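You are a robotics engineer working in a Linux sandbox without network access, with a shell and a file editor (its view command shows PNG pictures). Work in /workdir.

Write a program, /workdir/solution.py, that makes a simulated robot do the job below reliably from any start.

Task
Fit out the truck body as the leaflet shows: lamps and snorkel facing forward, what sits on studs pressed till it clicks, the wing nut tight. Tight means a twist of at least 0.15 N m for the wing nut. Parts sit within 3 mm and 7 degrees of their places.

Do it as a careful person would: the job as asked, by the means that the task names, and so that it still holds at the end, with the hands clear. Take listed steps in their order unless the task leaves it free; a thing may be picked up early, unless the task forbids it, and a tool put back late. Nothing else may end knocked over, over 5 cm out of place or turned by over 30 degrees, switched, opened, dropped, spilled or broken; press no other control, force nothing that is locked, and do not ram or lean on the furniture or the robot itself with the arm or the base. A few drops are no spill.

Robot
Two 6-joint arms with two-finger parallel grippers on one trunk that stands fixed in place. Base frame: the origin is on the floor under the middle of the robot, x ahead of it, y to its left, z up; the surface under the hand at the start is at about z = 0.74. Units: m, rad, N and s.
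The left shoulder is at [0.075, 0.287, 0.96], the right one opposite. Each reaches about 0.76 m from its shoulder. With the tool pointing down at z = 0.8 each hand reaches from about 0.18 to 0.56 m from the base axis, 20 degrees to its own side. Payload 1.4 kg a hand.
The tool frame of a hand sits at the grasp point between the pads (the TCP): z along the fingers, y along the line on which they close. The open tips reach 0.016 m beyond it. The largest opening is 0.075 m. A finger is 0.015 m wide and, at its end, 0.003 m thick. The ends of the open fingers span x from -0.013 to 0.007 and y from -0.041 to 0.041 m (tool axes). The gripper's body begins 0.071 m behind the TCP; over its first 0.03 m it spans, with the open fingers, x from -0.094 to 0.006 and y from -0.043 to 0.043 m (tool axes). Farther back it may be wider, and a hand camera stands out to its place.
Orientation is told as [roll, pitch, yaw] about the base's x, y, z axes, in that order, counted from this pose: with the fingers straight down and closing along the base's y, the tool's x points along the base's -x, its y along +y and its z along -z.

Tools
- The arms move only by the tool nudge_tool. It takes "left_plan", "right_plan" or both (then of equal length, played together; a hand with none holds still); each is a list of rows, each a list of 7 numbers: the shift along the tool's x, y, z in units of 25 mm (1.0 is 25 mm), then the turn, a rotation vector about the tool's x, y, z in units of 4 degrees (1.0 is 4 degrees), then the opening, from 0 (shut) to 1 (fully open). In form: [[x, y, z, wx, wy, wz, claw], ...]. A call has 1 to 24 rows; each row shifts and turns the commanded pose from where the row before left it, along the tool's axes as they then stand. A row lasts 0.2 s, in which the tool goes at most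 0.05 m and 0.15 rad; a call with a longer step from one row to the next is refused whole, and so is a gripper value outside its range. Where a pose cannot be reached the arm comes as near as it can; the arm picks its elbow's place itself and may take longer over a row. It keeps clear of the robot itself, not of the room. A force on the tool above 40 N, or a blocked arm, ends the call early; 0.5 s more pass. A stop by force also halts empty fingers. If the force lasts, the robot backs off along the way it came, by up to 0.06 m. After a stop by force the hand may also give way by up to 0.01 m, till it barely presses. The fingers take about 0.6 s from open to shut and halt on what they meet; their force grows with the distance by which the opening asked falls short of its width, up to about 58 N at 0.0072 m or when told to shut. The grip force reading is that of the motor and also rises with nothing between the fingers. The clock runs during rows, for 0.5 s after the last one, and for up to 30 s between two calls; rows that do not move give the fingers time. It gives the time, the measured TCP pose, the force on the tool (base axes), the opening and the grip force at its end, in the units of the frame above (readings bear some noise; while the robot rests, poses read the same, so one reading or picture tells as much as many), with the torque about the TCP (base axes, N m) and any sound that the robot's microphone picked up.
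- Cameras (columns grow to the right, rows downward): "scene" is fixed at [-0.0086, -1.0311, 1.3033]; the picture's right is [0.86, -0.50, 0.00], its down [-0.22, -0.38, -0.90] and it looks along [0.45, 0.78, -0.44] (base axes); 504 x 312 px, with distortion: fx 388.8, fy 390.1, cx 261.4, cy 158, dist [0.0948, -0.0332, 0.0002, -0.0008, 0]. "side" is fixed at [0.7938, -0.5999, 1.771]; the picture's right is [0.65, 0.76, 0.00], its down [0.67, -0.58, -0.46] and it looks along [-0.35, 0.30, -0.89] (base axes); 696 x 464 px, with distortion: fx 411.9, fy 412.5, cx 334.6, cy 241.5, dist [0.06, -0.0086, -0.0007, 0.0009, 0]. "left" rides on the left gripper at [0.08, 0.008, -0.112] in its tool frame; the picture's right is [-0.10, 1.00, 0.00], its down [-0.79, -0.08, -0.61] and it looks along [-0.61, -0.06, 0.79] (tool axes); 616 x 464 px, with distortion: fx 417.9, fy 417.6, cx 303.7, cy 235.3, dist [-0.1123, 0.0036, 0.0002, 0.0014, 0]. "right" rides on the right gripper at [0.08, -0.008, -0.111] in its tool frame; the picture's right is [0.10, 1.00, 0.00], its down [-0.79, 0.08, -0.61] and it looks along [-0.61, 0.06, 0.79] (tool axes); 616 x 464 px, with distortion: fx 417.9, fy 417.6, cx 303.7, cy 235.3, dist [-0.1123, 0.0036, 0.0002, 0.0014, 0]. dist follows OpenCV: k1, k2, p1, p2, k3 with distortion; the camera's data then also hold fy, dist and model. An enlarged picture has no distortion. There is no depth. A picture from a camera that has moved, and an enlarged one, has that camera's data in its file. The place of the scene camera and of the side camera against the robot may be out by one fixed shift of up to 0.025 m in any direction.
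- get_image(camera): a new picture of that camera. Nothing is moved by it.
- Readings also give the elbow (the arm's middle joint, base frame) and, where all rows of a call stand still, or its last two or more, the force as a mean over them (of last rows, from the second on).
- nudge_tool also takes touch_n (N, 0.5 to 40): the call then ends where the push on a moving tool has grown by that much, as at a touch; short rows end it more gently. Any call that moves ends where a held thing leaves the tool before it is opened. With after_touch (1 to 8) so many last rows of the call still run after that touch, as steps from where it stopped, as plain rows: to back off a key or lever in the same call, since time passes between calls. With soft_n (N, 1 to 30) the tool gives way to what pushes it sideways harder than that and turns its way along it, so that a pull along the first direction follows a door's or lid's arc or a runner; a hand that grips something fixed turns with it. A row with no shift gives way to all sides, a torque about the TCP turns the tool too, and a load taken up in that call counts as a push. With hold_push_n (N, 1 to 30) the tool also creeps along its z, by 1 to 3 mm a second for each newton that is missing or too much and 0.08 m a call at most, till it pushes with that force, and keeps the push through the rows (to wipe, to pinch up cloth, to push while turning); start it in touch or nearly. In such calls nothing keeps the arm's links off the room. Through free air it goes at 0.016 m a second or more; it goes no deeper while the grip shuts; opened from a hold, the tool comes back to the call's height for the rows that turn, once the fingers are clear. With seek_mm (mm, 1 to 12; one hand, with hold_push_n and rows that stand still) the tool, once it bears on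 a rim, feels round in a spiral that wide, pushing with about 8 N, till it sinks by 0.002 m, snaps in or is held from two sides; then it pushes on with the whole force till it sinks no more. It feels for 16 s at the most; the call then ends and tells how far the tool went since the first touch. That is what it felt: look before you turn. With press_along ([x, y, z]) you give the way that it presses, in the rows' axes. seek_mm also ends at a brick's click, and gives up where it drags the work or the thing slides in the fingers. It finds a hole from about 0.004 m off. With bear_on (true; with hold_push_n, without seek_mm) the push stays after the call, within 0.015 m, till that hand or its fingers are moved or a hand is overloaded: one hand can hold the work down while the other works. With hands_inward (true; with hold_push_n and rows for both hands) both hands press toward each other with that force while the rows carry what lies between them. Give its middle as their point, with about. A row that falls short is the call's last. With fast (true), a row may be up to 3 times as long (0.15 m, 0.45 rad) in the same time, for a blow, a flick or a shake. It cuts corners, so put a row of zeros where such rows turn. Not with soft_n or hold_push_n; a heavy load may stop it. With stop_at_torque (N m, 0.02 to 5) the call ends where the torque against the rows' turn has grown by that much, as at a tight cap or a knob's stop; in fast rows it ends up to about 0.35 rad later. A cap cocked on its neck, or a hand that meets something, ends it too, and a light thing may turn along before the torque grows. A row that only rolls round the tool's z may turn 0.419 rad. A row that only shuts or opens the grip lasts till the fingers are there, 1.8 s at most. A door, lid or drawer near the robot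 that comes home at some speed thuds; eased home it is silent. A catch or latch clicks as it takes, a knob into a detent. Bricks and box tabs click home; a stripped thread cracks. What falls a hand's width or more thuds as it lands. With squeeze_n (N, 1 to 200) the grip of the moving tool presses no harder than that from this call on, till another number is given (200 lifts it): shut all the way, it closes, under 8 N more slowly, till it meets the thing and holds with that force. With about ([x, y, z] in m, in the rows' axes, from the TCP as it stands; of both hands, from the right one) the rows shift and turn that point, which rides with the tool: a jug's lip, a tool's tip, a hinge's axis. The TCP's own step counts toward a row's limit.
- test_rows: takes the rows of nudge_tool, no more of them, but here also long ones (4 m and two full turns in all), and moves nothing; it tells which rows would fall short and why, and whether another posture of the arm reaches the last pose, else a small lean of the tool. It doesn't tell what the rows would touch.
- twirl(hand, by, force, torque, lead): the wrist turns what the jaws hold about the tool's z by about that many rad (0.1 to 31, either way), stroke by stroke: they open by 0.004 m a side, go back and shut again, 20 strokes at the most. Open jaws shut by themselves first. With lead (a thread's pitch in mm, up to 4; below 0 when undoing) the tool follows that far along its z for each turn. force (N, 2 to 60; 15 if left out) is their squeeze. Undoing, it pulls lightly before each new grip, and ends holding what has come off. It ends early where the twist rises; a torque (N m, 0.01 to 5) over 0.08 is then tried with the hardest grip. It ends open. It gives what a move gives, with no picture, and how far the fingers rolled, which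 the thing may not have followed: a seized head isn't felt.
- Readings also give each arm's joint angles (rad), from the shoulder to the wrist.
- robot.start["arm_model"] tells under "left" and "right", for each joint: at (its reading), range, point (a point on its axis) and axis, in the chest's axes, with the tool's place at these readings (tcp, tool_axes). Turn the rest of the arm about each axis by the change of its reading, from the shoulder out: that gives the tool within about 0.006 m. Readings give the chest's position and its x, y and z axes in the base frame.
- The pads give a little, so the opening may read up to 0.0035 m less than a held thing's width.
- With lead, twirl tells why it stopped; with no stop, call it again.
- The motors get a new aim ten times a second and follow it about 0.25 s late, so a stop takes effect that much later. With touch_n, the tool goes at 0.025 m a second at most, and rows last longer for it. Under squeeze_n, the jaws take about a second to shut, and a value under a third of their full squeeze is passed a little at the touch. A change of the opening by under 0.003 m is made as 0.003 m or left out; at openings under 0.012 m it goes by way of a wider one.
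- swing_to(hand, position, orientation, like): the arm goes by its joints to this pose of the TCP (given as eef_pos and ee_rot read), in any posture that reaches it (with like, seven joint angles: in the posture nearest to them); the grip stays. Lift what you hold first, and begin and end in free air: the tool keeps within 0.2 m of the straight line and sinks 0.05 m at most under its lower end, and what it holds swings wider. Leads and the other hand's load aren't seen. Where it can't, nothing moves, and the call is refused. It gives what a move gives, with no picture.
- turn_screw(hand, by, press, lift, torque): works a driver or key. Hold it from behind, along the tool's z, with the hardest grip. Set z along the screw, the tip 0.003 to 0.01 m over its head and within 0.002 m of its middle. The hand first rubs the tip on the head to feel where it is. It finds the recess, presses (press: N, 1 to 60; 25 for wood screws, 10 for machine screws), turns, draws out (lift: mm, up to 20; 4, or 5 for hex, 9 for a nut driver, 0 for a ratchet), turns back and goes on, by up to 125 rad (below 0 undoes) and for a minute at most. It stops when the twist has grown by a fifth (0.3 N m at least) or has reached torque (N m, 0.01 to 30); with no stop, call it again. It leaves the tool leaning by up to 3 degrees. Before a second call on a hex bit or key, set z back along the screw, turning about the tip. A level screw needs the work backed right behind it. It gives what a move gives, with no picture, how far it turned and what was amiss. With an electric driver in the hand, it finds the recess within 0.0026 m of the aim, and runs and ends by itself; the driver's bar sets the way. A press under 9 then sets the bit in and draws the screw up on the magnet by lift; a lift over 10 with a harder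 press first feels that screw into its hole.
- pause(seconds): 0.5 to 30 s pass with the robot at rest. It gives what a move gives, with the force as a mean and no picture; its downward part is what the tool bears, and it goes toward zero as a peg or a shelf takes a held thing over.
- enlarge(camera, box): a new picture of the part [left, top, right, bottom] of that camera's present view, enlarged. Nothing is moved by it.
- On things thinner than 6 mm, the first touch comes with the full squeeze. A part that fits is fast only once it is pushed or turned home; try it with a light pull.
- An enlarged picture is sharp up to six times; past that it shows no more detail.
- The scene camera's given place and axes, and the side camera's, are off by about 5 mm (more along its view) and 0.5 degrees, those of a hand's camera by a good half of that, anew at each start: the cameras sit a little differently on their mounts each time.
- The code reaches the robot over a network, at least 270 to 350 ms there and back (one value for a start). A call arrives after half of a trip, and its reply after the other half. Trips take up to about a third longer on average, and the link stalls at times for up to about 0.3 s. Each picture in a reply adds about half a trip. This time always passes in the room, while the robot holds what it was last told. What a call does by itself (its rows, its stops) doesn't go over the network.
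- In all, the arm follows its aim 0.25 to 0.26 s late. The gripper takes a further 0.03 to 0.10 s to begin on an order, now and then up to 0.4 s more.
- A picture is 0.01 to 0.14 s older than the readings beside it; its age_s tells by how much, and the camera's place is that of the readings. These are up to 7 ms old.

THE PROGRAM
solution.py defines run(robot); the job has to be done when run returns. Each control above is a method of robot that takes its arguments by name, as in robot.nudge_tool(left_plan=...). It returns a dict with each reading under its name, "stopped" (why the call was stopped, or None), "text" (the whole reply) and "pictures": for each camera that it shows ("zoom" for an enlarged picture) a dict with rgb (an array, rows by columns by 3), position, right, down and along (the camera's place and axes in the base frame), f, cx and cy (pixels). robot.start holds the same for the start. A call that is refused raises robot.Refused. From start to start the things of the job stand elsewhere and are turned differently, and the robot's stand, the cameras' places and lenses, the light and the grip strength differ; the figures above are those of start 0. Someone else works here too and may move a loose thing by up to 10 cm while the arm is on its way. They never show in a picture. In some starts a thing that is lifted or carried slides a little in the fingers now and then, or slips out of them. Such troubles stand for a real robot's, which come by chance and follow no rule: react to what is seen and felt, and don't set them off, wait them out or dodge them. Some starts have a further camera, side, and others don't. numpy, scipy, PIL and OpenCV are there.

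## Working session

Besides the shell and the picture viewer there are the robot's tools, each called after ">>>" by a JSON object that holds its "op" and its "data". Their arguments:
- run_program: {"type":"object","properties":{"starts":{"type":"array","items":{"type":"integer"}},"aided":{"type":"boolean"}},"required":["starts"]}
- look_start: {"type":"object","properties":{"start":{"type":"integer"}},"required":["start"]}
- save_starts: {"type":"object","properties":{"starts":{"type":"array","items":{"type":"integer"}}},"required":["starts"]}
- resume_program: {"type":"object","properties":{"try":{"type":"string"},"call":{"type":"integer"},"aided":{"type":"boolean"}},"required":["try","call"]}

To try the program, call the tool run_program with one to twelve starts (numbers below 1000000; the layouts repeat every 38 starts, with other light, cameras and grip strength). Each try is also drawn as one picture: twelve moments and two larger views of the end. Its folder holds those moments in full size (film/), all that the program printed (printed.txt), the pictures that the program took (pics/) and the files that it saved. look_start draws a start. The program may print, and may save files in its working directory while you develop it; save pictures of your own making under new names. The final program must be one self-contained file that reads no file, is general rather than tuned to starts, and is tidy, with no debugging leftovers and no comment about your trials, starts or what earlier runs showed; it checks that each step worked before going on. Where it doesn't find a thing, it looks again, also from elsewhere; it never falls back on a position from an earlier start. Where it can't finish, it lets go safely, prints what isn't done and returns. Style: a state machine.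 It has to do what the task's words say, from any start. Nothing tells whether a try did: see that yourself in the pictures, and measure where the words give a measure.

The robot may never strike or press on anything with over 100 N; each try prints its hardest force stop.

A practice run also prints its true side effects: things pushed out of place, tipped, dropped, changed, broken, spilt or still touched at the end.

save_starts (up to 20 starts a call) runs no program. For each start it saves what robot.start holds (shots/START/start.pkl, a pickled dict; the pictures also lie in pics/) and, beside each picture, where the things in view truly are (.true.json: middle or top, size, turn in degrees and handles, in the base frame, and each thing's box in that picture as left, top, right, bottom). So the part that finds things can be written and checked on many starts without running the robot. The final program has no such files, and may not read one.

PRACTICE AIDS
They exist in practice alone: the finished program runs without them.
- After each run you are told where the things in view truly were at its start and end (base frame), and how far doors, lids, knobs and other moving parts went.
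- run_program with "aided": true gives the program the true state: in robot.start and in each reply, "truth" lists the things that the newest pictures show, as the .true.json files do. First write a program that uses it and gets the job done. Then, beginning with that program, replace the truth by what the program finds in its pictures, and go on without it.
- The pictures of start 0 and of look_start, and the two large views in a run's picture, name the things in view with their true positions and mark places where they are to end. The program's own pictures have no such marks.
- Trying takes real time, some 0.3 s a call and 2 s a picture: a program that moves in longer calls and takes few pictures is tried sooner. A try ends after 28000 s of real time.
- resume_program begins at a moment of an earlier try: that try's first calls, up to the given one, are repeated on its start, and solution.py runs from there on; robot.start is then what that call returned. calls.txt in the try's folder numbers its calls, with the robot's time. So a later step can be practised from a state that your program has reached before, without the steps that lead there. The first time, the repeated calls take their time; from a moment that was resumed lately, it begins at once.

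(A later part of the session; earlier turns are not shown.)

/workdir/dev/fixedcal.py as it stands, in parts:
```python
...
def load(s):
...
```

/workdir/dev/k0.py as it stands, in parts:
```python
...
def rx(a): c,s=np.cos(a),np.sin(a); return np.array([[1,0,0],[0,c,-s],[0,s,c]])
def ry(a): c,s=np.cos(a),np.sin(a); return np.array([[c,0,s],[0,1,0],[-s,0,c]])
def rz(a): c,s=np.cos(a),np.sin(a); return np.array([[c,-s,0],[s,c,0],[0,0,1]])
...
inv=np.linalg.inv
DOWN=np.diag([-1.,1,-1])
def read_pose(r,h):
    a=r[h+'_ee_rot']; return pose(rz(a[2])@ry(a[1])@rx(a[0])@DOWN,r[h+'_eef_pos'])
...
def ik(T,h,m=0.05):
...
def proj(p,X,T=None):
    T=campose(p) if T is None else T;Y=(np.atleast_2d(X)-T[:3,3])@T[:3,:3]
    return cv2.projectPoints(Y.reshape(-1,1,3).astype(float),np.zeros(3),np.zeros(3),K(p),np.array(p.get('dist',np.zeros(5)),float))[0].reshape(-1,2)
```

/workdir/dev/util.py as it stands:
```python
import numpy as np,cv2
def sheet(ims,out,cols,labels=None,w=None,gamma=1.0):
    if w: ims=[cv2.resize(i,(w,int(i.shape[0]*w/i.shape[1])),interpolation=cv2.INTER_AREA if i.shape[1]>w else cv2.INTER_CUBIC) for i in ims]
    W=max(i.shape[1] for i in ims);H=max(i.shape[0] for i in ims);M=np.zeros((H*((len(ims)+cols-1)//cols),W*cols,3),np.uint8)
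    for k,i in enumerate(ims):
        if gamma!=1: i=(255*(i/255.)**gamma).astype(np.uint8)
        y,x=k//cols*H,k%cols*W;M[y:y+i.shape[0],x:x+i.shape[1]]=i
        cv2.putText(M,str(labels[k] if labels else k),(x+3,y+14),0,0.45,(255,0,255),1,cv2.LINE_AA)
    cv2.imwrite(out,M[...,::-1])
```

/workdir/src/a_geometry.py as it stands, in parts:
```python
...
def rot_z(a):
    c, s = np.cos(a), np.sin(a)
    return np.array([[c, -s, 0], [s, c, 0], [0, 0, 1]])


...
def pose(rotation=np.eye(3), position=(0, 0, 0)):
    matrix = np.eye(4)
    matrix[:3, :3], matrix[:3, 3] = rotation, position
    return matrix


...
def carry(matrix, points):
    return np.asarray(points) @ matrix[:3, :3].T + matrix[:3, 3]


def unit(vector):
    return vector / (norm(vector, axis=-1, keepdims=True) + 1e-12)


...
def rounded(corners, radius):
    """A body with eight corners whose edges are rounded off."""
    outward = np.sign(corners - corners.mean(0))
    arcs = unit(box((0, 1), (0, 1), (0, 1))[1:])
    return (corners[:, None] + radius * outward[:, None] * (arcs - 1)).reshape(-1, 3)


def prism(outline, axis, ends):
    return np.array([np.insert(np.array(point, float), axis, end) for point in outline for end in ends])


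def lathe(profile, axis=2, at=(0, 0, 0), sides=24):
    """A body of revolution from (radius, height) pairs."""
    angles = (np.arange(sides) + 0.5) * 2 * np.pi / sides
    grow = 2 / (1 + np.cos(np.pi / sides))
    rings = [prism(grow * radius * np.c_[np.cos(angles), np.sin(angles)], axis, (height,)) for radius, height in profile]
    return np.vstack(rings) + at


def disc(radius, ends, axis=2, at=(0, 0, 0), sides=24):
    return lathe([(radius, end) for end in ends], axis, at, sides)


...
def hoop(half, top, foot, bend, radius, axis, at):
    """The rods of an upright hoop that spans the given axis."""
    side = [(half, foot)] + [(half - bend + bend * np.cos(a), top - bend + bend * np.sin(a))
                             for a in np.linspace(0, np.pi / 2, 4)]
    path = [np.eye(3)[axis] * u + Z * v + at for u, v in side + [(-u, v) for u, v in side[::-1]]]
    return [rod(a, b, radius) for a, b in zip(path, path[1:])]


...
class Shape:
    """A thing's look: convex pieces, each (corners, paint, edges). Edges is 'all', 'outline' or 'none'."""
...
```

View /workdir/tmp/a.png

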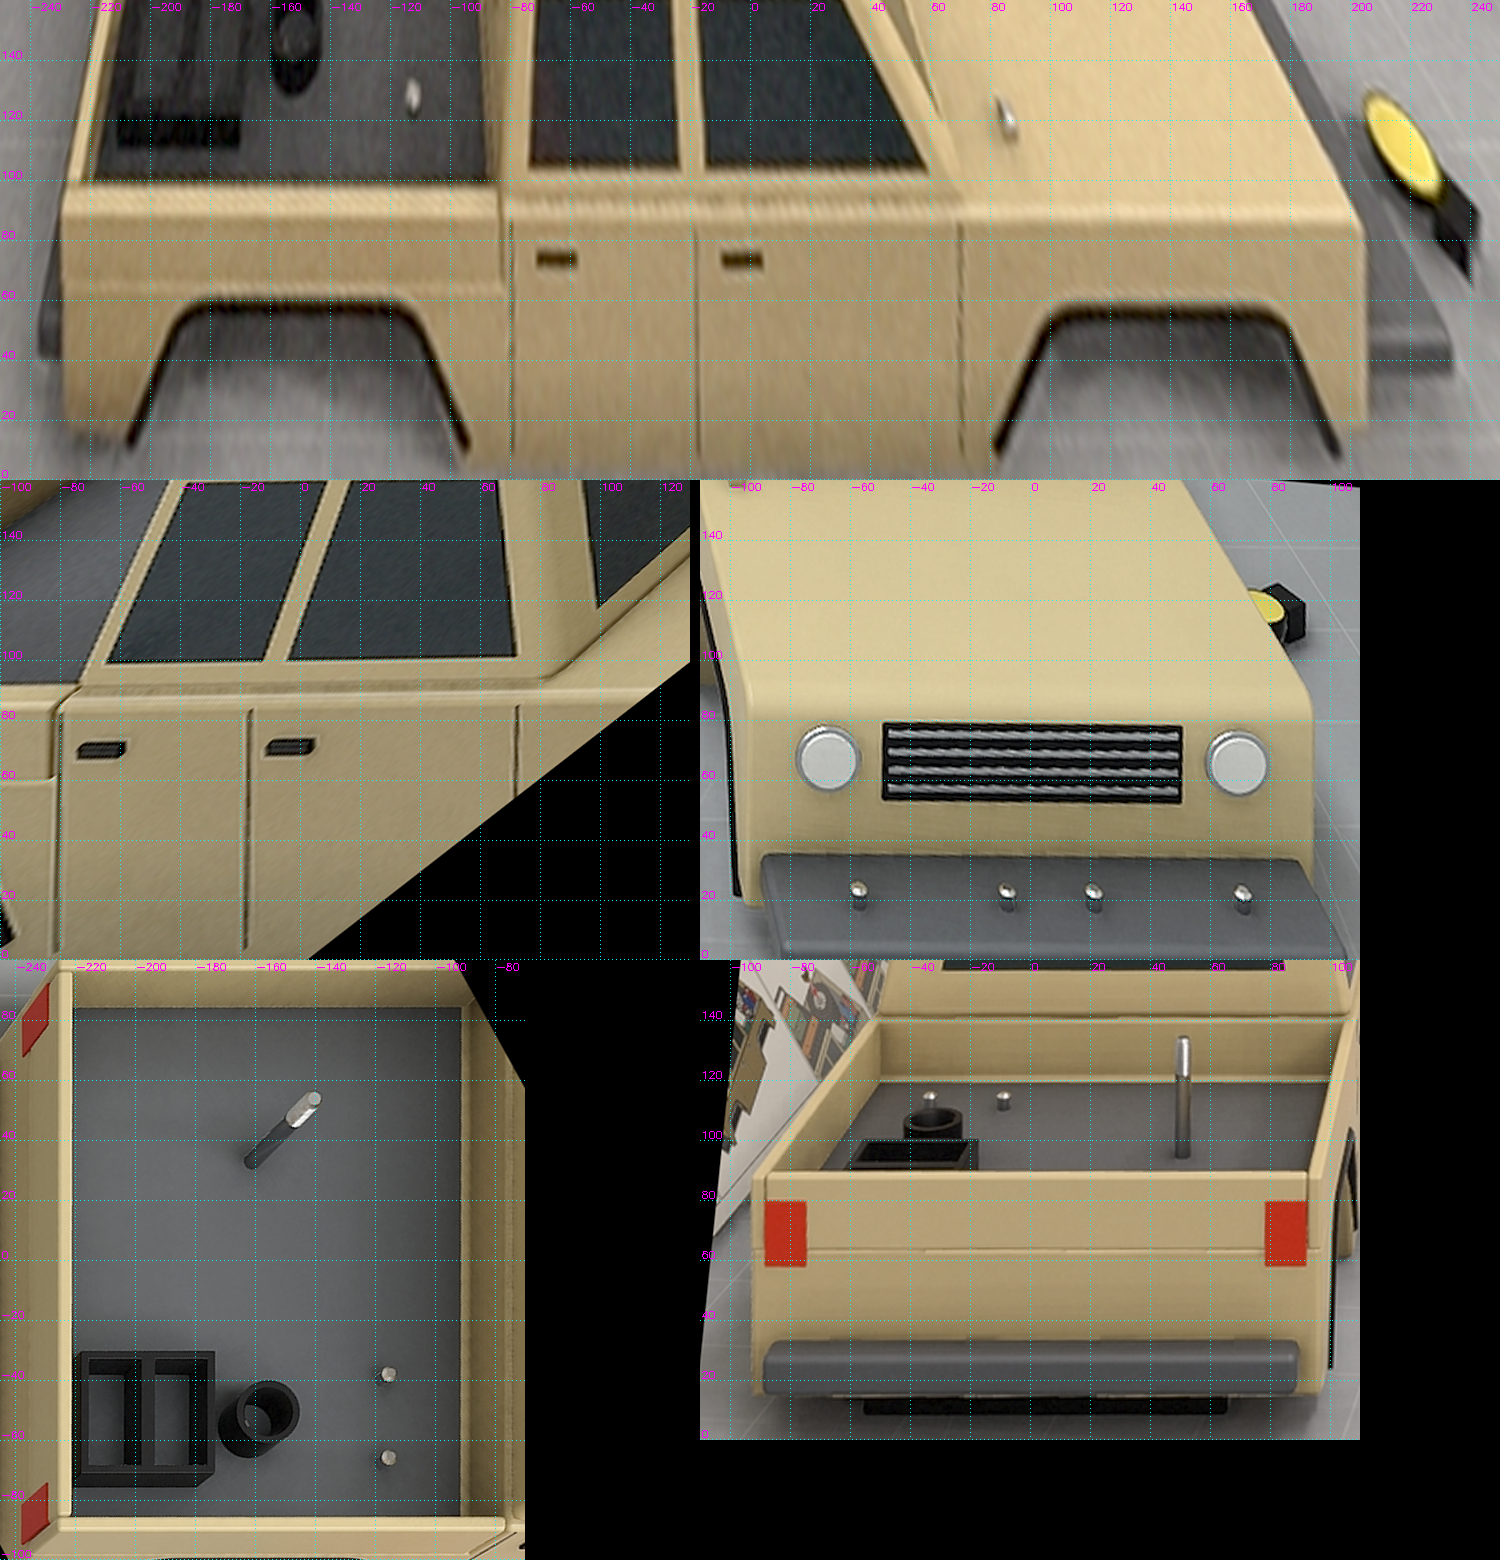

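```bash
cd /workdir; cat > src/b_shapes.py <<'E'


# ---------------------------------------------------------------- the things (mm; x forward, z up, origin under the middle)

SIDES = (1, -1)


def stud(x, y, z, square=False):
    half, shank, top, tip = 2.5, 4.5, 6.5, 1.3
    if square:
        corners = np.vstack([box((-half, half), (-half, half), (0, shank)), box((-tip, tip), (-tip, tip), (top,))])
    else:
        corners = lathe([(half, 0), (half, shank), (tip, top)], sides=12)
    return corners + (x, y, z), 'steel', 'outline'


def pane(corners, thickness, paint='glass'):
    return np.vstack([corners, np.array(corners) - thickness]), paint, 'outline'


def truck_cab():
    back, front, half, belt = -82.0, 80.0, 93.0, 86.0
    roof_back, roof_front, roof_half, roof = -76.0, 42.0, 80.0, 146.0
    cab = np.vstack([box((back, front), (-half, half), (belt - 5,)), box((roof_back, roof_front), (-roof_half, roof_half), (roof,))])
    pieces = [(rounded(cab, 5.0), 'tan', 'outline')]
    for low, high, inward in (((75.0, 80.4, 92.0), (47.5, 71.9, 139.0), X), ((-81.0, 65.5, 108.8), (-77.5, 58.9, 139.0), -X)):
        pieces.append(pane([np.multiply(corner, (1, side, 1)) for corner in (low, high) for side in SIDES], inward))
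    low_y, low_z, high_y, high_z = 91.5, 93.0, 82.5, 139.0
    for (a, b), (c, d) in (((-70.0, -21.0), (-67.0, -21.0)), ((-13.0, 64.0), (-13.0, 37.0))):
        for side in SIDES:
            pieces.append(pane(np.vstack([box((a, b), (side * low_y,), (low_z,)), box((c, d), (side * high_y,), (high_z,))]), side * Y))
    for x, y in ((24.5, 48.0), (-59.5, 58.0)):
        pieces += [stud(x, side * y, roof) for side in SIDES]
    return pieces


def truck_front():
    half, nose, hood, bumper = 95.0, 208.0, 86.0, 34.0
    pieces = [(rounded(box((-82, nose), (-half, half), (58, hood)), 6.0), 'tan', 'outline'),
              (rounded(box((192, nose), (-half, half), (14.0, 80)), 5), 'tan', 'outline'),
              (box((-94, 82), (-half, half), (4, 70)), 'tan', 'none'),
              (box((-215, 195), (-62, 62), (0, 58)), 'black', 'none'),
              (rounded(box((200, 243.0), (-90.0, 90.0), (20.0, bumper)), 2.5), 'bumper', 'outline'),
              (box((nose - 1, 209.0), (-50.0, 50.0), (54.0, 79.0)), 'grille', 'outline'),
              stud(97.0, -78.5, hood, True)]
    stud_x = 227.0
    for side in SIDES:
        pieces += [(disc(10.5, (nose - 1, 210.5), 0, (0, side * 68.0, 66.0)), 'steel', 'outline'),
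                   stud(stud_x, side * 62.0, bumper), stud(stud_x, side * 14.0, bumper)]
        pieces += [(box((x - 7.0, x + 7.0), (side * 94, side * 97.0), (69.0, 72.0)), 'black', 'outline') for x in (-65.0, -3.0)]
        for x in (140.0, -151.0):
            arch = [(x + way * u, side * 94.5, v) for way in SIDES for u, v in ((57.0, 10), (41.0, 51.0), (33.0, 57.0))]
            pieces += [(rod(arch[a], arch[b], 2.2), 'black', 'outline') for a, b in ((0, 1), (2, 5), (3, 4))]
            pieces += [(prism([(x + way * 58, 10), (x + way * 40, 58), (x + way * 68, 58), (x + way * 68, 10)], 1,
                              (side * 90, side * half)), 'tan', 'none') for way in SIDES]
    return pieces


def truck_bed():
    half, tail, front, floor, top, wall = 95.0, -231.0, -83.0, 62.0, 86.0, 4.0
    pieces = [(box((tail + 2, front), (2 - half, half - 2), (floor - 4, floor)), 'slate', 'none'),
              (rounded(box((tail, tail + wall), (-half, half), (14.0, top)), 1.0), 'tan', 'outline'),
              (box((front - 2.0, front + 2), (-half + 2, half - 2), (58, top - 2)), 'tan', 'none'),
              (rounded(box((-243.0, -225), (-90.0, 90.0), (18.0, 32.0)), 3.0), 'bumper', 'outline')]
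    for side in SIDES:
        pieces += [(rounded(box((tail, front), (side * (half - wall), side * half), (58, top)), 1.0), 'tan', 'outline'),
                   (box((-232.0, tail + 1), (side * 76.5, side * 90.5), (58.0, 79.0)), 'red', 'outline'),
                   stud(-112.5, -50.0 + side * 14.0, floor)]
    post = (-156.0, 38.0, 0)
    pieces += [(disc(2.6, (floor, 92), at=post, sides=12), 'iron', 'outline'), (disc(2.8, (92, 104.0), at=post, sides=12), 'steel', 'outline')]
    x, y, deep, wide, rim, pitch, thick = -194.0, -51.0, 8.7, 17.7, 76.0, 11.0, 2.5
    far = pitch + deep + thick
    pieces += [(box((x + a, x + b), (y - wide - thick, y + wide + thick), (floor, rim)), 'black', 'all')
               for a, b in ((-far, thick - far), (deep - pitch, pitch - deep), (far - thick, far))]
    pieces += [(box((x - far, x + far), (y + side * wide, y + side * (wide + thick)), (floor, rim)), 'black', 'all') for side in SIDES]
    return pieces + [(disc(10.2, (floor, 76.0), at=(-155.5, -51.0, 0)), 'black', 'all')]


def truck():
    return truck_cab() + truck_front() + truck_bed()


def rack():
    back, front, half, deck = -68.5, 68.5, 80.0, 8.0
    pieces = [(box((back, front), (-half, half), (0, deck)), 'black', 'outline')]
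    for side in SIDES:
        pieces += [(corners, 'black', 'outline') for corners in hoop(52.0, 29.0, deck, 7.0, 3.0, 0, (-12.0, side * 77.0, 0))]
        pieces += [stud(57.0, side * y, deck, True) for y in (19.0, 57.0)]
        pieces += [stud(-12.0 + way * 30.0, side * 44.0, deck) for way in SIDES] + [stud(-12.0 + side * 16.0, 0, deck)]
    return pieces


def lamp():
    middle = (0, 0, 19.0)
    return [(box((-7.0, 7.0), (-6.0, 6.0), (0, 9.5)), 'black', 'outline'),
            (lathe([(5.0, -7.0), (8.5, -3.5), (10.0, 1.0), (10.0, 6.5)], 0, middle), 'black', 'outline'),
            (disc(9.0, (6, 7.0), 0, middle), 'yellow', 'outline')]


def board():
    top = 7.0
    return [(box((-50.0, 50.0), (-14.0, 14.0), (0, top)), 'orange', 'all')] + \
           [(disc(2.9, (top - 0.5, top + 0.05), at=(side * 30.0, 0, 0), sides=12), 'hole', 'outline') for side in SIDES]


def case():
    return [(rounded(box((-28.5, 28.5), (-17.0, 17.0), (0, 28.0)), 1.5), 'green', 'outline')] + \
           [(box((way * 14.0 - 2.5, way * 14.0 + 2.5), (side * 16, side * 17.7), (16.0, 23.0)), 'steel', 'outline')
            for way in SIDES for side in SIDES]


def snorkel():
    head = prism([(-7.0, 56.0), (8.0, 56.0), (8.0, 71.0), (-2.0, 71.0), (-7.0, 65.0)], 1, (-7.0, 7.0))
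    return [(box((-10.0, 10.0), (-9.0, 9.0), (0, 10.0)), 'black', 'outline'), (disc(5.5, (9, 58), sides=16), 'black', 'outline'),
            (head, 'black', 'outline'), (box((7, 8.8), (-5.0, 5.0), (58.5, 69.0)), 'grille', 'none')]


def winch():
    plate, inner = 7.0, 12.0
    return [(box((-11.0, 11.0), (-23.0, 23.0), (0, plate)), 'grey', 'all'), (disc(8.0, (-inner, inner), 1, (0, 0, 17.0)), 'steel', 'outline')] + \
           [(rounded(box((-10.0, 10.0), (side * inner, side * 22.0), (plate - 1, 27.0)), 2.0), 'red', 'outline') for side in SIDES]


def bull_bar():
    half, rung = 62.0, 42.0
    return [(corners, 'steel', 'outline') for corners in hoop(half, 72.0, 9, 16.0, 4.0, 1, (0, 0, 0))] + \
           [(rod((0, -half, rung), (0, half, rung), 2.5), 'steel', 'outline')] + \
           [(box((-11.0, 11.0), (side * half - 7.0, side * half + 7.0), (0, 10.0)), 'steel', 'all') for side in SIDES]


def can(paint):
    body = np.vstack([box((-8.0, 8.0), (-17.0, 17.0), (0, 37.0)), box((-6.5, 6.5), (-14.0, 14.0), (41.0,))])
    return [(body, paint, 'outline'), (disc(3.7, (42.5, 45.5), sides=16), 'black', 'outline'),
            (box((-1, 1), (-13, 13), (40, 45)), paint, 'none')]


def cooler():
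    seam = 22.0
    return [(rounded(box((-14.5, 14.5), (-22.0, 22.0), (0, seam + 1)), 1.5), 'teal', 'outline'),
            (rounded(box((-15.0, 15.0), (-22.5, 22.5), (seam, 28.0)), 1.5), 'white', 'outline')]


def extinguisher():
    radius = 7.0
    return [(lathe([(radius, 0), (radius, 33.0), (5.5, 37.5), (2.5, 40.0)]), 'red', 'outline'),
            (disc(radius + 0.1, (15.0, 26.0)), 'white', 'outline'), (disc(2, (39, 44), sides=8), 'steel', 'none'),
            (disc(4.0, (43.5, 47.0), sides=16), 'black', 'outline')]


def tyre():
    top = 33.0
    return [(lathe([(42.0, 0), (46.3, 6.0), (46.3, 27.0), (42.0, top)], sides=36), 'black', 'outline'),
            (disc(23.0, (top - 1, top + 0.6), sides=36), 'white', 'outline'),
            (disc(3.2, (top, top + 0.7), sides=16), 'hub', 'none')]


def wing_nut():
    wing = [(5, 3.0), (14.0, 9.0), (16.5, 13.0), (16.5, 20.0), (14.0, 22.0), (10.0, 21.0), (5, 11.0)]
    return [(disc(7.0, (0, 11.0)), 'brass', 'outline')] + \
           [(prism([(side * u, v) for u, v in wing], 0, (-1.5, 1.5)), 'brass', 'outline') for side in SIDES]
E
cat > src/c_vision.py <<'E'


# ---------------------------------------------------------------- seeing

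# paint: its colour when the table is mid grey, and how widely its lightness and its hue vary
PAINTS = {
    'table': ((140, 140, 140), 0.30, 0.030), 'tan': ((195, 165, 104), 0.40, 0.045), 'black': ((24, 24, 24), 0.42, 0.050),
    'glass': ((34, 40, 42), 0.50, 0.060), 'slate': ((58, 58, 60), 0.40, 0.035), 'bumper': ((76, 76, 78), 0.35, 0.035),
    'grey': ((85, 85, 85), 0.40, 0.035), 'steel': ((160, 160, 158), 0.60, 0.080), 'iron': ((60, 60, 60), 0.70, 0.060),
    'grille': ((45, 45, 45), 0.80, 0.060), 'white': ((205, 203, 195), 0.25, 0.035), 'hub': ((90, 90, 88), 0.90, 0.040),
    'yellow': ((220, 195, 70), 0.25, 0.100), 'orange': ((205, 100, 40), 0.40, 0.090), 'hole': ((60, 35, 18), 0.60, 0.200),
    'green': ((78, 92, 48), 0.45, 0.060), 'red': ((160, 36, 26), 0.50, 0.130), 'blue': ((24, 55, 135), 0.50, 0.110),
    'teal': ((36, 100, 92), 0.50, 0.110), 'brass': ((150, 112, 34), 0.55, 0.100), 'wood': ((135, 105, 62), 0.45, 0.060),
    'finger': ((42, 42, 41), 0.50, 0.040),
}
PAINT_INDEX = {name: k for k, name in enumerate(PAINTS)}


def tone(rgb):
    """Log lightness and two hue coordinates."""
    total = rgb[..., 0] + rgb[..., 1] + rgb[..., 2] + 45
    return np.stack([np.log(total), (rgb[..., 0] - rgb[..., 1]) / total, (rgb[..., 1] - rgb[..., 2]) / total], -1)


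PAINT_TONES = tone(np.array([paint[0] for paint in PAINTS.values()], np.float32))
PAINT_SPREADS = np.array([(light, hue, hue) for _, light, hue in PAINTS.values()], np.float32)


def likeness(tones, paint):
    """How well tones go with a paint, 0 to 1."""
    miss = (tones - PAINT_TONES[paint]) / PAINT_SPREADS[paint]
    return (1 + (miss[..., 0] ** 2 + miss[..., 1] ** 2 + miss[..., 2] ** 2) / 6) ** -3


def camera_pose(picture):
    u, _, v = np.linalg.svd(np.c_[picture['right'], picture['down'], picture['along']])
    return pose(u @ v, picture['position'])


class View:
    """A picture without distortion or colour cast."""

    def __init__(self, picture, gain=None):
        self.focus = np.array([picture['f'], picture.get('fy', picture['f'])], float)
        self.centre = np.array([picture['cx'], picture['cy']], float)
        rgb = np.asarray(picture['rgb'], np.float32)
        self.size = np.array(rgb.shape[1::-1])
        if 'dist' in picture:
            matrix = np.array([[self.focus[0], 0, self.centre[0]], [0, self.focus[1], self.centre[1]], [0, 0, 1]])
            maps = cv2.initUndistortRectifyMap(matrix, np.array(picture['dist'], float), None, matrix, tuple(self.size), cv2.CV_32FC1)
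            rgb = cv2.remap(rgb, *maps, cv2.INTER_CUBIC, borderMode=cv2.BORDER_REPLICATE).clip(0, 255)
        self.gain = self.balance(rgb) if gain is None else gain
        self.rgb = rgb * self.gain.astype(np.float32)
        self.soft = cv2.GaussianBlur(self.rgb, (0, 0), 0.7)

    @staticmethod
    def balance(rgb):
        pixels = rgb[::4, ::4].reshape(-1, 3)
        tones = tone(pixels)
        grey = (np.abs(tones[:, 1:]).max(1) < 0.05) & (pixels[:, 1] > 85) & (pixels[:, 1] < 215)
        return 140 / np.median(pixels[grey], axis=0) if grey.mean() > 0.03 else np.ones(3)

    def pixels(self, points):
        return points[..., :2] / np.maximum(points[..., 2:], 1e-3) * self.focus + self.centre

    def rays(self, pixels):
        flat = (pixels - self.centre) / self.focus
        return unit(np.concatenate([flat, np.ones_like(flat[..., :1])], -1))

    def holds(self, pixels, border=3):
        return ((pixels >= border) & (pixels <= self.size - 1 - border)).all(-1)

    def colours(self, pixels):
        grid = pixels.reshape(len(pixels), -1, 2).astype(np.float32)
        return cv2.remap(self.soft, grid, None, cv2.INTER_LINEAR, borderMode=cv2.BORDER_REPLICATE).reshape(*pixels.shape[:-1], 3)


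def cast(scene, rays):
    """First hits of camera rays in a list of (shape, pose in the camera): distance, which shape, piece, paint, normal."""
    count = len(rays)
    depth, which, piece = np.full(count, np.inf), np.full(count, -1), np.full(count, -1)
    paint, normal = np.zeros(count, int), np.zeros((count, 3))
    for k, (shape, place) in enumerate(scene):
        middle = carry(place, shape.middle)
        along = rays @ middle
        near = np.flatnonzero((middle @ middle - along ** 2 < shape.radius ** 2) & (along > -shape.radius))
        if len(near):
            far, part, face = shape.cast(-place[:3, 3] @ place[:3, :3], rays[near] @ place[:3, :3])
            hit = far < depth[near]
            near = near[hit]
            depth[near], which[near], piece[near], normal[near] = far[hit], k, part[hit], face[hit] @ place[:3, :3].T
            paint[near] = np.array([PAINT_INDEX[name] for name in shape.paints])[part[hit]]
    return depth, which, piece, paint, normal


class Outline:
    """Points along the edges of one shape of a scene that the camera should see, with the paints to both sides."""

    def __init__(self, view, scene, index, most=400):
        shape, place = scene[index]
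        eye = -place[:3, 3] @ place[:3, :3]
        ends = shape.corners[shape.ends]
        facing = (shape.sides * (eye - ends[:, :1])).sum(2) > 0
        edges = np.flatnonzero((facing[:, 0] != facing[:, 1]) | (facing.all(1) & shape.crease))
        seen = carry(place, ends[edges])
        lengths = norm(seen[:, 1] - seen[:, 0], axis=1) * view.focus[0] / np.maximum(seen[..., 2].mean(1), 0.05)
        total = np.r_[0, np.cumsum(lengths)]
        spots = np.arange(1, total[-1], max(2.0, total[-1] / 20000))
        row = np.searchsorted(total, spots) - 1
        share = (spots - total[row]) / lengths[row]
        points = seen[row, 0] + share[:, None] * (seen[row, 1] - seen[row, 0])
        keep = np.flatnonzero((points[:, 2] > 0.02) & view.holds(view.pixels(points), 5))
        self.spacing = 2.0 * max(1, len(keep) // (2 * most))
        keep = keep[::int(self.spacing / 2)]
        row, share, points = row[keep], share[keep], points[keep]
        edge, pixels = edges[row], view.pixels(points)
        along = view.pixels(points + 1e-4 * unit(seen[row, 1] - seen[row, 0])) - pixels
        normals = unit(np.c_[along[:, 1], -along[:, 0]])
        outward = view.pixels(points + 1e-4 * shape.sides[edge].sum(1) @ place[:3, :3].T) - pixels
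        normals *= np.where((normals * outward).sum(1) < 0, -1, 1)[:, None]
        rays = view.rays(np.vstack([pixels - 0.3 * normals, pixels + 1.5 * normals]))
        depth, which, piece, paint, face = (np.reshape(value, (2, len(keep)) + value.shape[1:]) for value in cast(scene, rays))
        distance = norm(points, axis=1)
        own = (which[0] == index) & (piece[0] == shape.piece[edge]) & (depth[0] > distance - 0.012)
        flush = (paint[0] == paint[1]) & ((face[0] * face[1]).sum(1) > 0.9) & (np.abs(depth[1] - distance) < 0.003)
        hidden = (depth[1] < distance - 0.004) & ((which[1] != index) | (paint[1] != paint[0]) & (depth[1] < distance - 0.012))
        keep = np.flatnonzero(own & ~flush & ~hidden)
        self.edge, self.share, self.pixels, self.normals = edge[keep], share[keep], pixels[keep], normals[keep]
        self.points = carry(inv(place), points[keep])
        self.inner, self.outer = paint[0, keep], paint[1, keep]
        self.piece, self.open = shape.piece[self.edge], which[1, keep] < 0
        spread = np.hypot(PAINT_SPREADS[self.inner], PAINT_SPREADS[self.outer])
        self.contrast = np.clip(norm((PAINT_TONES[self.inner] - PAINT_TONES[self.outer]) / spread, axis=1) / 1.5, 0.25, 1)

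    def __len__(self):
        return len(self.edge)

    def slopes(self, view, place):
        """Pixels along the normals, and their change with a small step of the shape in its own axes."""
        points = carry(place, self.points)
        scaled = self.normals * view.focus / points[:, 2:]
        push = np.c_[scaled, -(scaled * points[:, :2]).sum(1) / points[:, 2]] @ place[:3, :3]
        moved = ((view.pixels(points) - self.pixels) * self.normals).sum(1)
        return moved, np.c_[push, np.cross(self.points, push)]

    def evidence(self, near, inside, outside, which=slice(None)):
        """How much the colours right at a spot and a little to both sides speak for each point's edge."""
        inner, outer = self.inner[which, None], self.outer[which, None]
        jump = norm(near[1] - near[0], axis=-1) / (12 + 0.035 * (near[0] + near[1]).sum(-1))
        inside, outside = tone(inside), tone(outside)
        right = (likeness(inside, inner) + 0.02) * (likeness(outside, outer) + 0.12)
        wrong = (likeness(outside, inner) + 0.02) * (likeness(inside, outer) + 0.12)
        return jump ** 2 / (jump ** 2 + 0.12) * np.sqrt(right) * np.minimum(1, 2 * right / (right + wrong)), jump

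    def candidates(self, view, reach, count=3):
        """The likeliest edges along each normal: their offsets in pixels and their weights."""
        steps = np.arange(-reach - 3, reach + 4)
        spots = self.pixels[:, None] + steps[:, None] * self.normals[:, None]
        along = np.c_[-self.normals[:, 1], self.normals[:, 0]][:, None]
        colours = (view.colours(spots) + view.colours(spots + along) + view.colours(spots - along)) / 3
        width = len(steps)
        score, _ = self.evidence((colours[:, 2:-4], colours[:, 4:-2]), colours[:, 1:-5], colours[:, 5:-1])
        rise = norm(colours[:, 2:] - colours[:, :-2], axis=-1)
        before, at, after = (rise[:, k:width - 6 + k] for k in (1, 2, 3))
        score = score * (at >= before) * (at > after) * view.holds(spots[:, 3:-3])
        best = np.argsort(-score, axis=1)[:, :count]
        exact = steps[3:-3] + 0.5 * (after - before) / np.maximum(2 * at - before - after, 1e-3)
        return np.take_along_axis(exact.clip(-reach - 1, reach + 1), best, 1), np.take_along_axis(score, best, 1)
E
cat > dev/lib.py <<'E'
import glob,sys,pickle,types,time
sys.path.insert(0,'/workdir/dev')
def source(upto='z'):
    return ''.join(open(f).read() for f in sorted(glob.glob('/workdir/src/*.py')) if f.split('/')[-1][0]<=upto)
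for _f in sorted(glob.glob('/workdir/src/*.py')): exec(compile(open(_f).read(),_f,'exec'))
from util import *
np.set_printoptions(precision=2,suppress=True,linewidth=200)
def overlay(view,scene,idx=None,s=1,gamma=.7):
    im=(255*(view.rgb.clip(0,255)/255)**gamma).astype(np.uint8)
    if s!=1: im=cv2.resize(im,None,fx=s,fy=s,interpolation=cv2.INTER_CUBIC)
    for k in (range(len(scene)) if idx is None else idx):
        o=Outline(view,scene,k,most=500)
        for u in (o.pixels+.5)*s-.5: im[int(round(u[1])),int(round(u[0]))]=(0,255,0) if k%2==0 else (255,0,255)
    return im
E
cat > dev/t2.py <<'E'
from lib import *
import fixedcal
# pixel convention between full and zoom
L=pickle.load(open('/workdir/survey0.pkl','rb'))['log']
for i in (42,46,50,70):
    a,b=View(L[i]['pic']),View(L[i]['zoom']);g=np.stack(np.meshgrid(np.arange(b.size[0]),np.arange(b.size[1])),-1)
    w=a.colours(a.pixels(b.rays(g)))
    M=np.eye(2,3,dtype=np.float32);cv2.findTransformECC(cv2.GaussianBlur(b.rgb[...,1],(0,0),2),w[...,1].copy(),M,cv2.MOTION_AFFINE)
    print(b.focus/a.focus,(M@np.r_[b.size/2,1]-b.size/2)*a.focus/b.focus,M[0,0]-1,M[1,1]-1,a.gain,b.gain)
t=time.time();T=Shape(truck());print(time.time()-t,len(T.hulls))
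ims=[]
for s in(1,21,13):
    D=fixedcal.load(s);tr=D['truth'][0];TT=pose(rot_z(tr['yaw']*DEG),[*tr['centre'][:2],.74])
    l=D['log'][36];t=time.time();ims.append(overlay(View(l['p']),[(T,inv(l['C'])@TT)]));print(time.time()-t)
sheet(ims,'/workdir/tmp/a.png',3)
E
cd dev; python3 t2.py
```

```text
[2.73 2.73] [-0.36 -0.47] 0.0031434298 0.0039457083 [1.2  1.18 1.15] [1.26 1.25 1.23]
[1.9 1.9] [-0.16 -0.23] -7.8856945e-05 -0.000541687 [1.04 1.   0.97] [1.   0.96 0.93]
[2.63 2.63] [-0.28 -0.3 ] 0.0013195276 0.0012110472 [1.13 1.12 1.1 ] [1.27 1.25 1.22]
[2.11 2.11] [-0.25 -0.3 ] -9.0777874e-05 0.002576232 [1.08 1.03 1.  ] [1.15 1.09 1.07]
0.07996702194213867 66
0.042635202407836914
0.0315091609954834
0.019969463348388672
```

View /workdir/tmp/a.png

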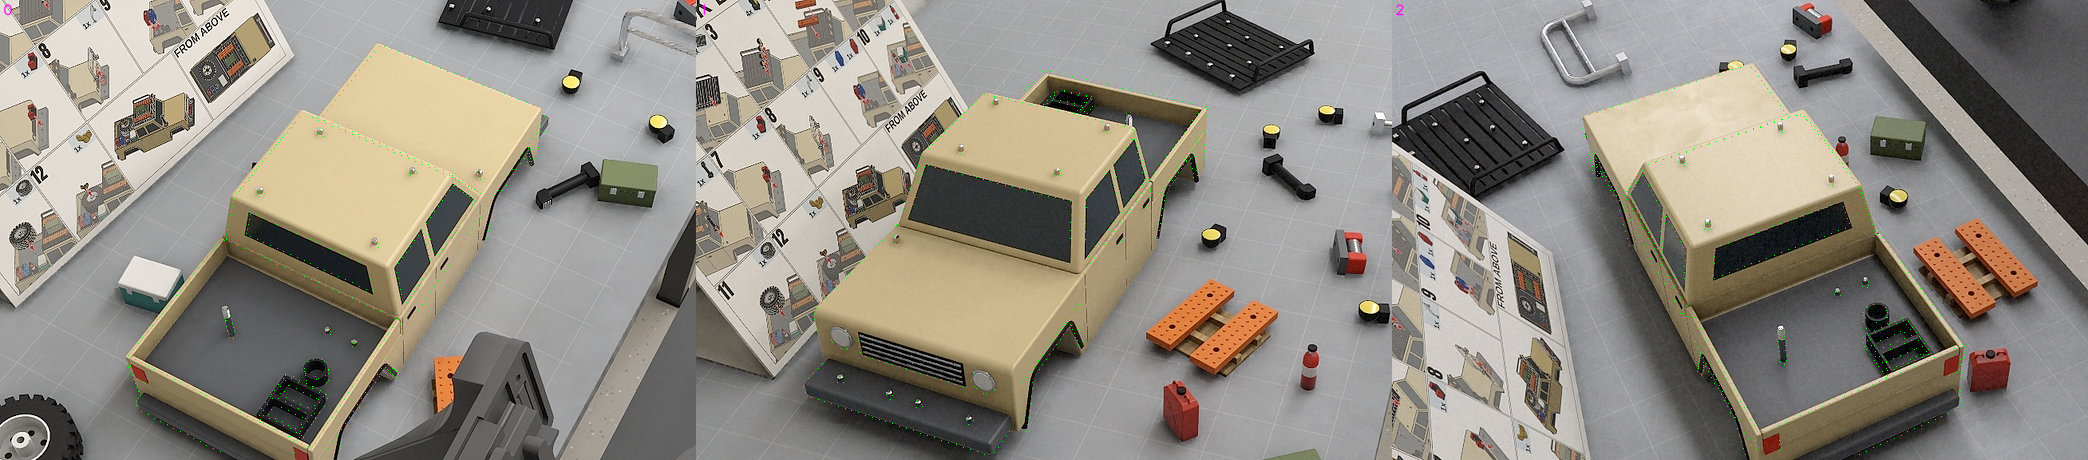

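```bash
cd /workdir; sed -i "s/self.centre = np.array(\[picture\['cx'\], picture\['cy'\]\], float)/self.centre = np.array([picture['cx'], picture['cy']], float) - 0.5/" src/c_vision.py; cat > dev/survey3.py <<'E'
import pickle
def run(robot):
    log=[];out=open('log.txt','w')
    def sw(h,p,o): return robot.swing_to(hand=h,position=p,orientation=o)
    sw('left',[0.25,0.4,1.05],[0,0,0.3])
    for p,o in (([0.42,-0.47,0.9],[0,-0.1,0]),([0.42,-0.47,0.9],[0,-0.1,1.0]),([0.42,-0.47,0.9],[0,-0.1,-1.3]),([0.55,-0.47,0.95],[0,-1.3,-0.5])):
        sw('right',p,o);r=robot.pause(seconds=2)
        T=read_pose(r,'right');X=(T@[-0.0,0,-0.07,1])[:3]
        for c in('scene','side'):
            q=robot.start['pictures'][c];H,W=q['rgb'].shape[:2];u=proj(q,X)[0];w=0.19/np.linalg.norm(X-q['position'])*q['f']
            log.append(dict(cam=c,T=T,w=r['right_width'],zoom=robot.enlarge(camera=c,box=[max(0,u[0]-w),max(0,u[1]-w*H/W),min(W,u[0]+w),min(H,u[1]+w*H/W)])['pictures']['zoom']))
    sw('right',[0.25,-0.62,0.84],[0,0.3,-1.0])
    for g in(1,.6,.3,0.1,0):
        r=robot.nudge_tool(right_plan=[[0,0,0,0,0,0,g]]*5);log.append(dict(cam='right',T=read_pose(r,'right'),w=r['right_width'],pic=robot.get_image(camera='right')['pictures']['right']))
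        print(g,r['right_width'],r['right_finger_force'],r['right_eef_pos'],r['right_ee_rot'],file=out)
    def show(t,r): print(t,r['time_s'],r['stopped'],r['right_eef_pos'],r['right_ee_rot'],r['right_ft_force'],r['right_joint angles'],file=out)
    show('swing to .42 -.45 .85',sw('right',[0.42,-0.45,0.85],[0,0,0]))
    for k in range(3): show('zero',robot.nudge_tool(right_plan=[[0,0,0,0,0,0,1]]*2))
    for k in range(2): show('pause',robot.pause(seconds=2))
    for ax in range(3):
      for d in(1,1,1,1,-1,-1,-1,-1,5,-5):
        row=[0.]*6+[1];row[ax]=d/25;show(f'ax{ax} {d}mm',robot.nudge_tool(right_plan=[row,[0]*6+[1]]))
    for k in range(2): show('pause',robot.pause(seconds=2))
    pickle.dump(log,open('grip.pkl','wb'))
E
(cat dev/k0.py dev/survey3.py) > solution.py
```

```text
(no output)
```

>>> {"op": "run_program", "data": {"starts": [0]}}

```text
start 0: the program crashed; ended at 0 s after 1 calls; force stops 0; side effects: none; picture: runs/008_start0/film.png
truly, at the start (base frame, m): truck body middle [0.56, -0.126, 0.818], turned -104.0 degrees; fuel can middle [0.44, 0.321, 0.763], turned -100.0 degrees; water can middle [0.27, 0.335, 0.763], turned -54.0 degrees; model extinguisher middle [0.596, 0.177, 0.763], turned -40.0 degrees; spare tyre middle [0.549, 0.311, 0.757], turned -94.0 degrees; roof rack middle [0.612, -0.508, 0.756], turned -59.0 degrees; spot lamp middle [0.303, -0.168, 0.747], turned -122.0 degrees; spot lamp middle [0.371, -0.049, 0.747], turned -43.0 degrees; spot lamp middle [0.251, -0.501, 0.747], turned -157.0 degrees; spot lamp middle [0.362, -0.111, 0.747], turned 95.0 degrees; recovery board middle [0.27, 0.024, 0.756], turned -92.0 degrees; recovery board middle [0.32, 0.022, 0.756], turned -92.0 degrees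; cargo case middle [0.304, -0.221, 0.754], turned 5.0 degrees; snorkel middle [0.374, -0.552, 0.748], turned 111.0 degrees; winch middle [0.239, -0.387, 0.751], turned -24.0 degrees; bull bar middle [0.328, -0.382, 0.748], turned -170.0 degrees
truly, at the end (base frame, m): truck body middle [0.56, -0.126, 0.818], turned -104.0 degrees; fuel can middle [0.44, 0.321, 0.763], turned -100.0 degrees; water can middle [0.27, 0.335, 0.763], turned -54.0 degrees; model extinguisher middle [0.596, 0.177, 0.763], turned -40.0 degrees; spare tyre middle [0.549, 0.311, 0.757], turned -94.0 degrees; roof rack middle [0.612, -0.508, 0.756], turned -59.0 degrees; spot lamp middle [0.303, -0.168, 0.747], turned -122.0 degrees; spot lamp middle [0.371, -0.049, 0.747], turned -43.0 degrees; spot lamp middle [0.251, -0.501, 0.747], turned -157.0 degrees; spot lamp middle [0.362, -0.111, 0.747], turned 95.0 degrees; recovery board middle [0.27, 0.024, 0.756], turned -92.0 degrees; recovery board middle [0.32, 0.022, 0.756], turned -92.0 degrees; cargo case middle [0.304, -0.221, 0.754], turned 5.0 degrees; snorkel middle [0.374, -0.552, 0.748], turned 111.0 degrees; winch middle [0.239, -0.387, 0.751], turned -24.0 degrees; bull bar middle [0.328, -0.382, 0.748], turned -170.0 degrees
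Traceback (most recent call last):
  File "solution.py", line 45, in run
    sw('left',[0.25,0.4,1.05],[0,0,0.3])
    ~~^^^^^^^^^^^^^^^^^^^^^^^^^^^^^^^^^^
  File "solution.py", line 44, in sw
    def sw(h,p,o): return robot.swing_to(hand=h,position=p,orientation=o)
                          ~~~~~~~~~~~~~~^^^^^^^^^^^^^^^^^^^^^^^^^^^^^^^^^
Refused: it found no way there; nothing moved
```

```bash
cd /workdir; cp runs/008*/grip.pkl .; cat runs/008*/log.txt | cut -c1-150; python3 - <<'E'
import sys,pickle;sys.path.insert(0,'/workdir/dev')
from util import *
L=pickle.load(open('/workdir/grip.pkl','rb'))
sheet([l.get('zoom',l.get('pic'))['rgb'] for i,l in enumerate(L) if i!=11],'/workdir/tmp/a.png',4,w=500,gamma=0.55)
E
```

```text
cp: cannot stat 'runs/008*/grip.pkl': No such file or directory
Traceback (most recent call last):
  File "<stdin>", line 3, in <module>
FileNotFoundError: [Errno 2] No such file or directory: '/workdir/grip.pkl'
```

View /workdir/tmp/a.png

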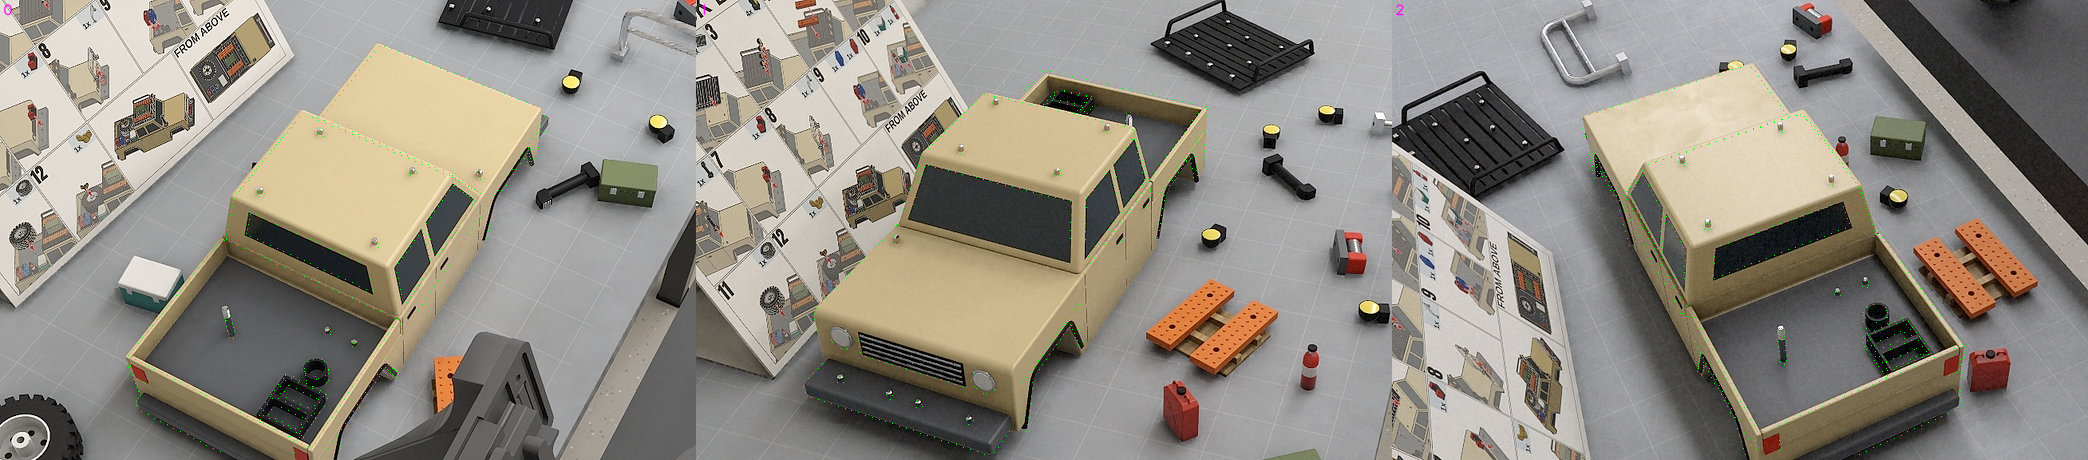

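```bash
cd /workdir; sed -i "s/sw('left',\[0.25,0.4,1.05\],\[0,0,0.3\])/sw('left',[0.25,0.4,1.0],[0,0,0.3])/" dev/survey3.py; python3 - <<'E'
import sys;sys.path.insert(0,'/workdir/dev')
from k0 import *
for h,p,o in [('left',[0.25,0.4,1.05],[0,0,0.3]),('left',[0.25,0.4,1.0],[0,0,0.3])]+[('right',p,o) for p,o in (([0.42,-0.47,0.9],[0,-0.1,0]),([0.42,-0.47,0.9],[0,-0.1,1.0]),([0.42,-0.47,0.9],[0,-0.1,-1.3]),([0.55,-0.47,0.95],[0,-1.3,-0.5]),([0.25,-0.62,0.84],[0,0.3,-1.0]),([0.42,-0.45,0.85],[0,0,0]))]:
    print(ik(pose(rz(o[2])@ry(o[1])@rx(o[0])@DOWN,p),h,0))
E
(cat dev/k0.py dev/survey3.py) > solution.py
```

```text
None
[ 0.45308222 -0.05086923  1.79703463  1.39542725  1.57079633  0.15308222]
[-0.4135138   0.58904981  1.3660975   1.09482465  1.53066955 -0.41167404]
[-0.37362142  0.52734384  1.46126466  1.13333114  1.47274023 -1.37265707]
[-0.49101235  0.5689313   1.39733243  1.1061852   1.64309764  0.80648598]
[-0.26832061  0.31634917  2.14941388 -0.61710879  1.79388712  0.06302355]
[-1.02809485  0.97450263  1.0442806   1.42269801  1.57909793 -0.02684065]
[-0.35535012  0.69719886  1.40489549  1.03949831  1.57079633 -0.35535012]
```

>>> {"op": "run_program", "data": {"starts": [0]}}

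```text
start 0: the program ran to its end; ended at 92 s after 66 calls; force stops 0; side effects: none; picture: runs/009_start0/film.png
truly, at the start (base frame, m): truck body middle [0.56, -0.126, 0.818], turned -104.0 degrees; fuel can middle [0.44, 0.321, 0.763], turned -100.0 degrees; water can middle [0.27, 0.335, 0.763], turned -54.0 degrees; model extinguisher middle [0.596, 0.177, 0.763], turned -40.0 degrees; spare tyre middle [0.549, 0.311, 0.757], turned -94.0 degrees; roof rack middle [0.612, -0.508, 0.756], turned -59.0 degrees; spot lamp middle [0.303, -0.168, 0.747], turned -122.0 degrees; spot lamp middle [0.371, -0.049, 0.747], turned -43.0 degrees; spot lamp middle [0.251, -0.501, 0.747], turned -157.0 degrees; spot lamp middle [0.362, -0.111, 0.747], turned 95.0 degrees; recovery board middle [0.27, 0.024, 0.756], turned -92.0 degrees; recovery board middle [0.32, 0.022, 0.756], turned -92.0 degrees; cargo case middle [0.304, -0.221, 0.754], turned 5.0 degrees; snorkel middle [0.374, -0.552, 0.748], turned 111.0 degrees; winch middle [0.239, -0.387, 0.751], turned -24.0 degrees; bull bar middle [0.328, -0.382, 0.748], turned -170.0 degrees
truly, at the end (base frame, m): truck body middle [0.56, -0.126, 0.818], turned -104.0 degrees; fuel can middle [0.44, 0.321, 0.763], turned -100.0 degrees; water can middle [0.27, 0.335, 0.763], turned -54.0 degrees; model extinguisher middle [0.596, 0.177, 0.763], turned -40.0 degrees; spare tyre middle [0.549, 0.311, 0.757], turned -94.0 degrees; roof rack middle [0.612, -0.508, 0.756], turned -59.0 degrees; spot lamp middle [0.303, -0.168, 0.747], turned -122.0 degrees; spot lamp middle [0.371, -0.049, 0.747], turned -43.0 degrees; spot lamp middle [0.251, -0.501, 0.747], turned -157.0 degrees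; spot lamp middle [0.362, -0.111, 0.747], turned 95.0 degrees; recovery board middle [0.27, 0.024, 0.756], turned -92.0 degrees; recovery board middle [0.32, 0.022, 0.756], turned -92.0 degrees; cargo case middle [0.304, -0.221, 0.754], turned 5.0 degrees; snorkel middle [0.374, -0.552, 0.748], turned 111.0 degrees; winch middle [0.239, -0.387, 0.751], turned -24.0 degrees; bull bar middle [0.328, -0.382, 0.748], turned -170.0 degrees
```

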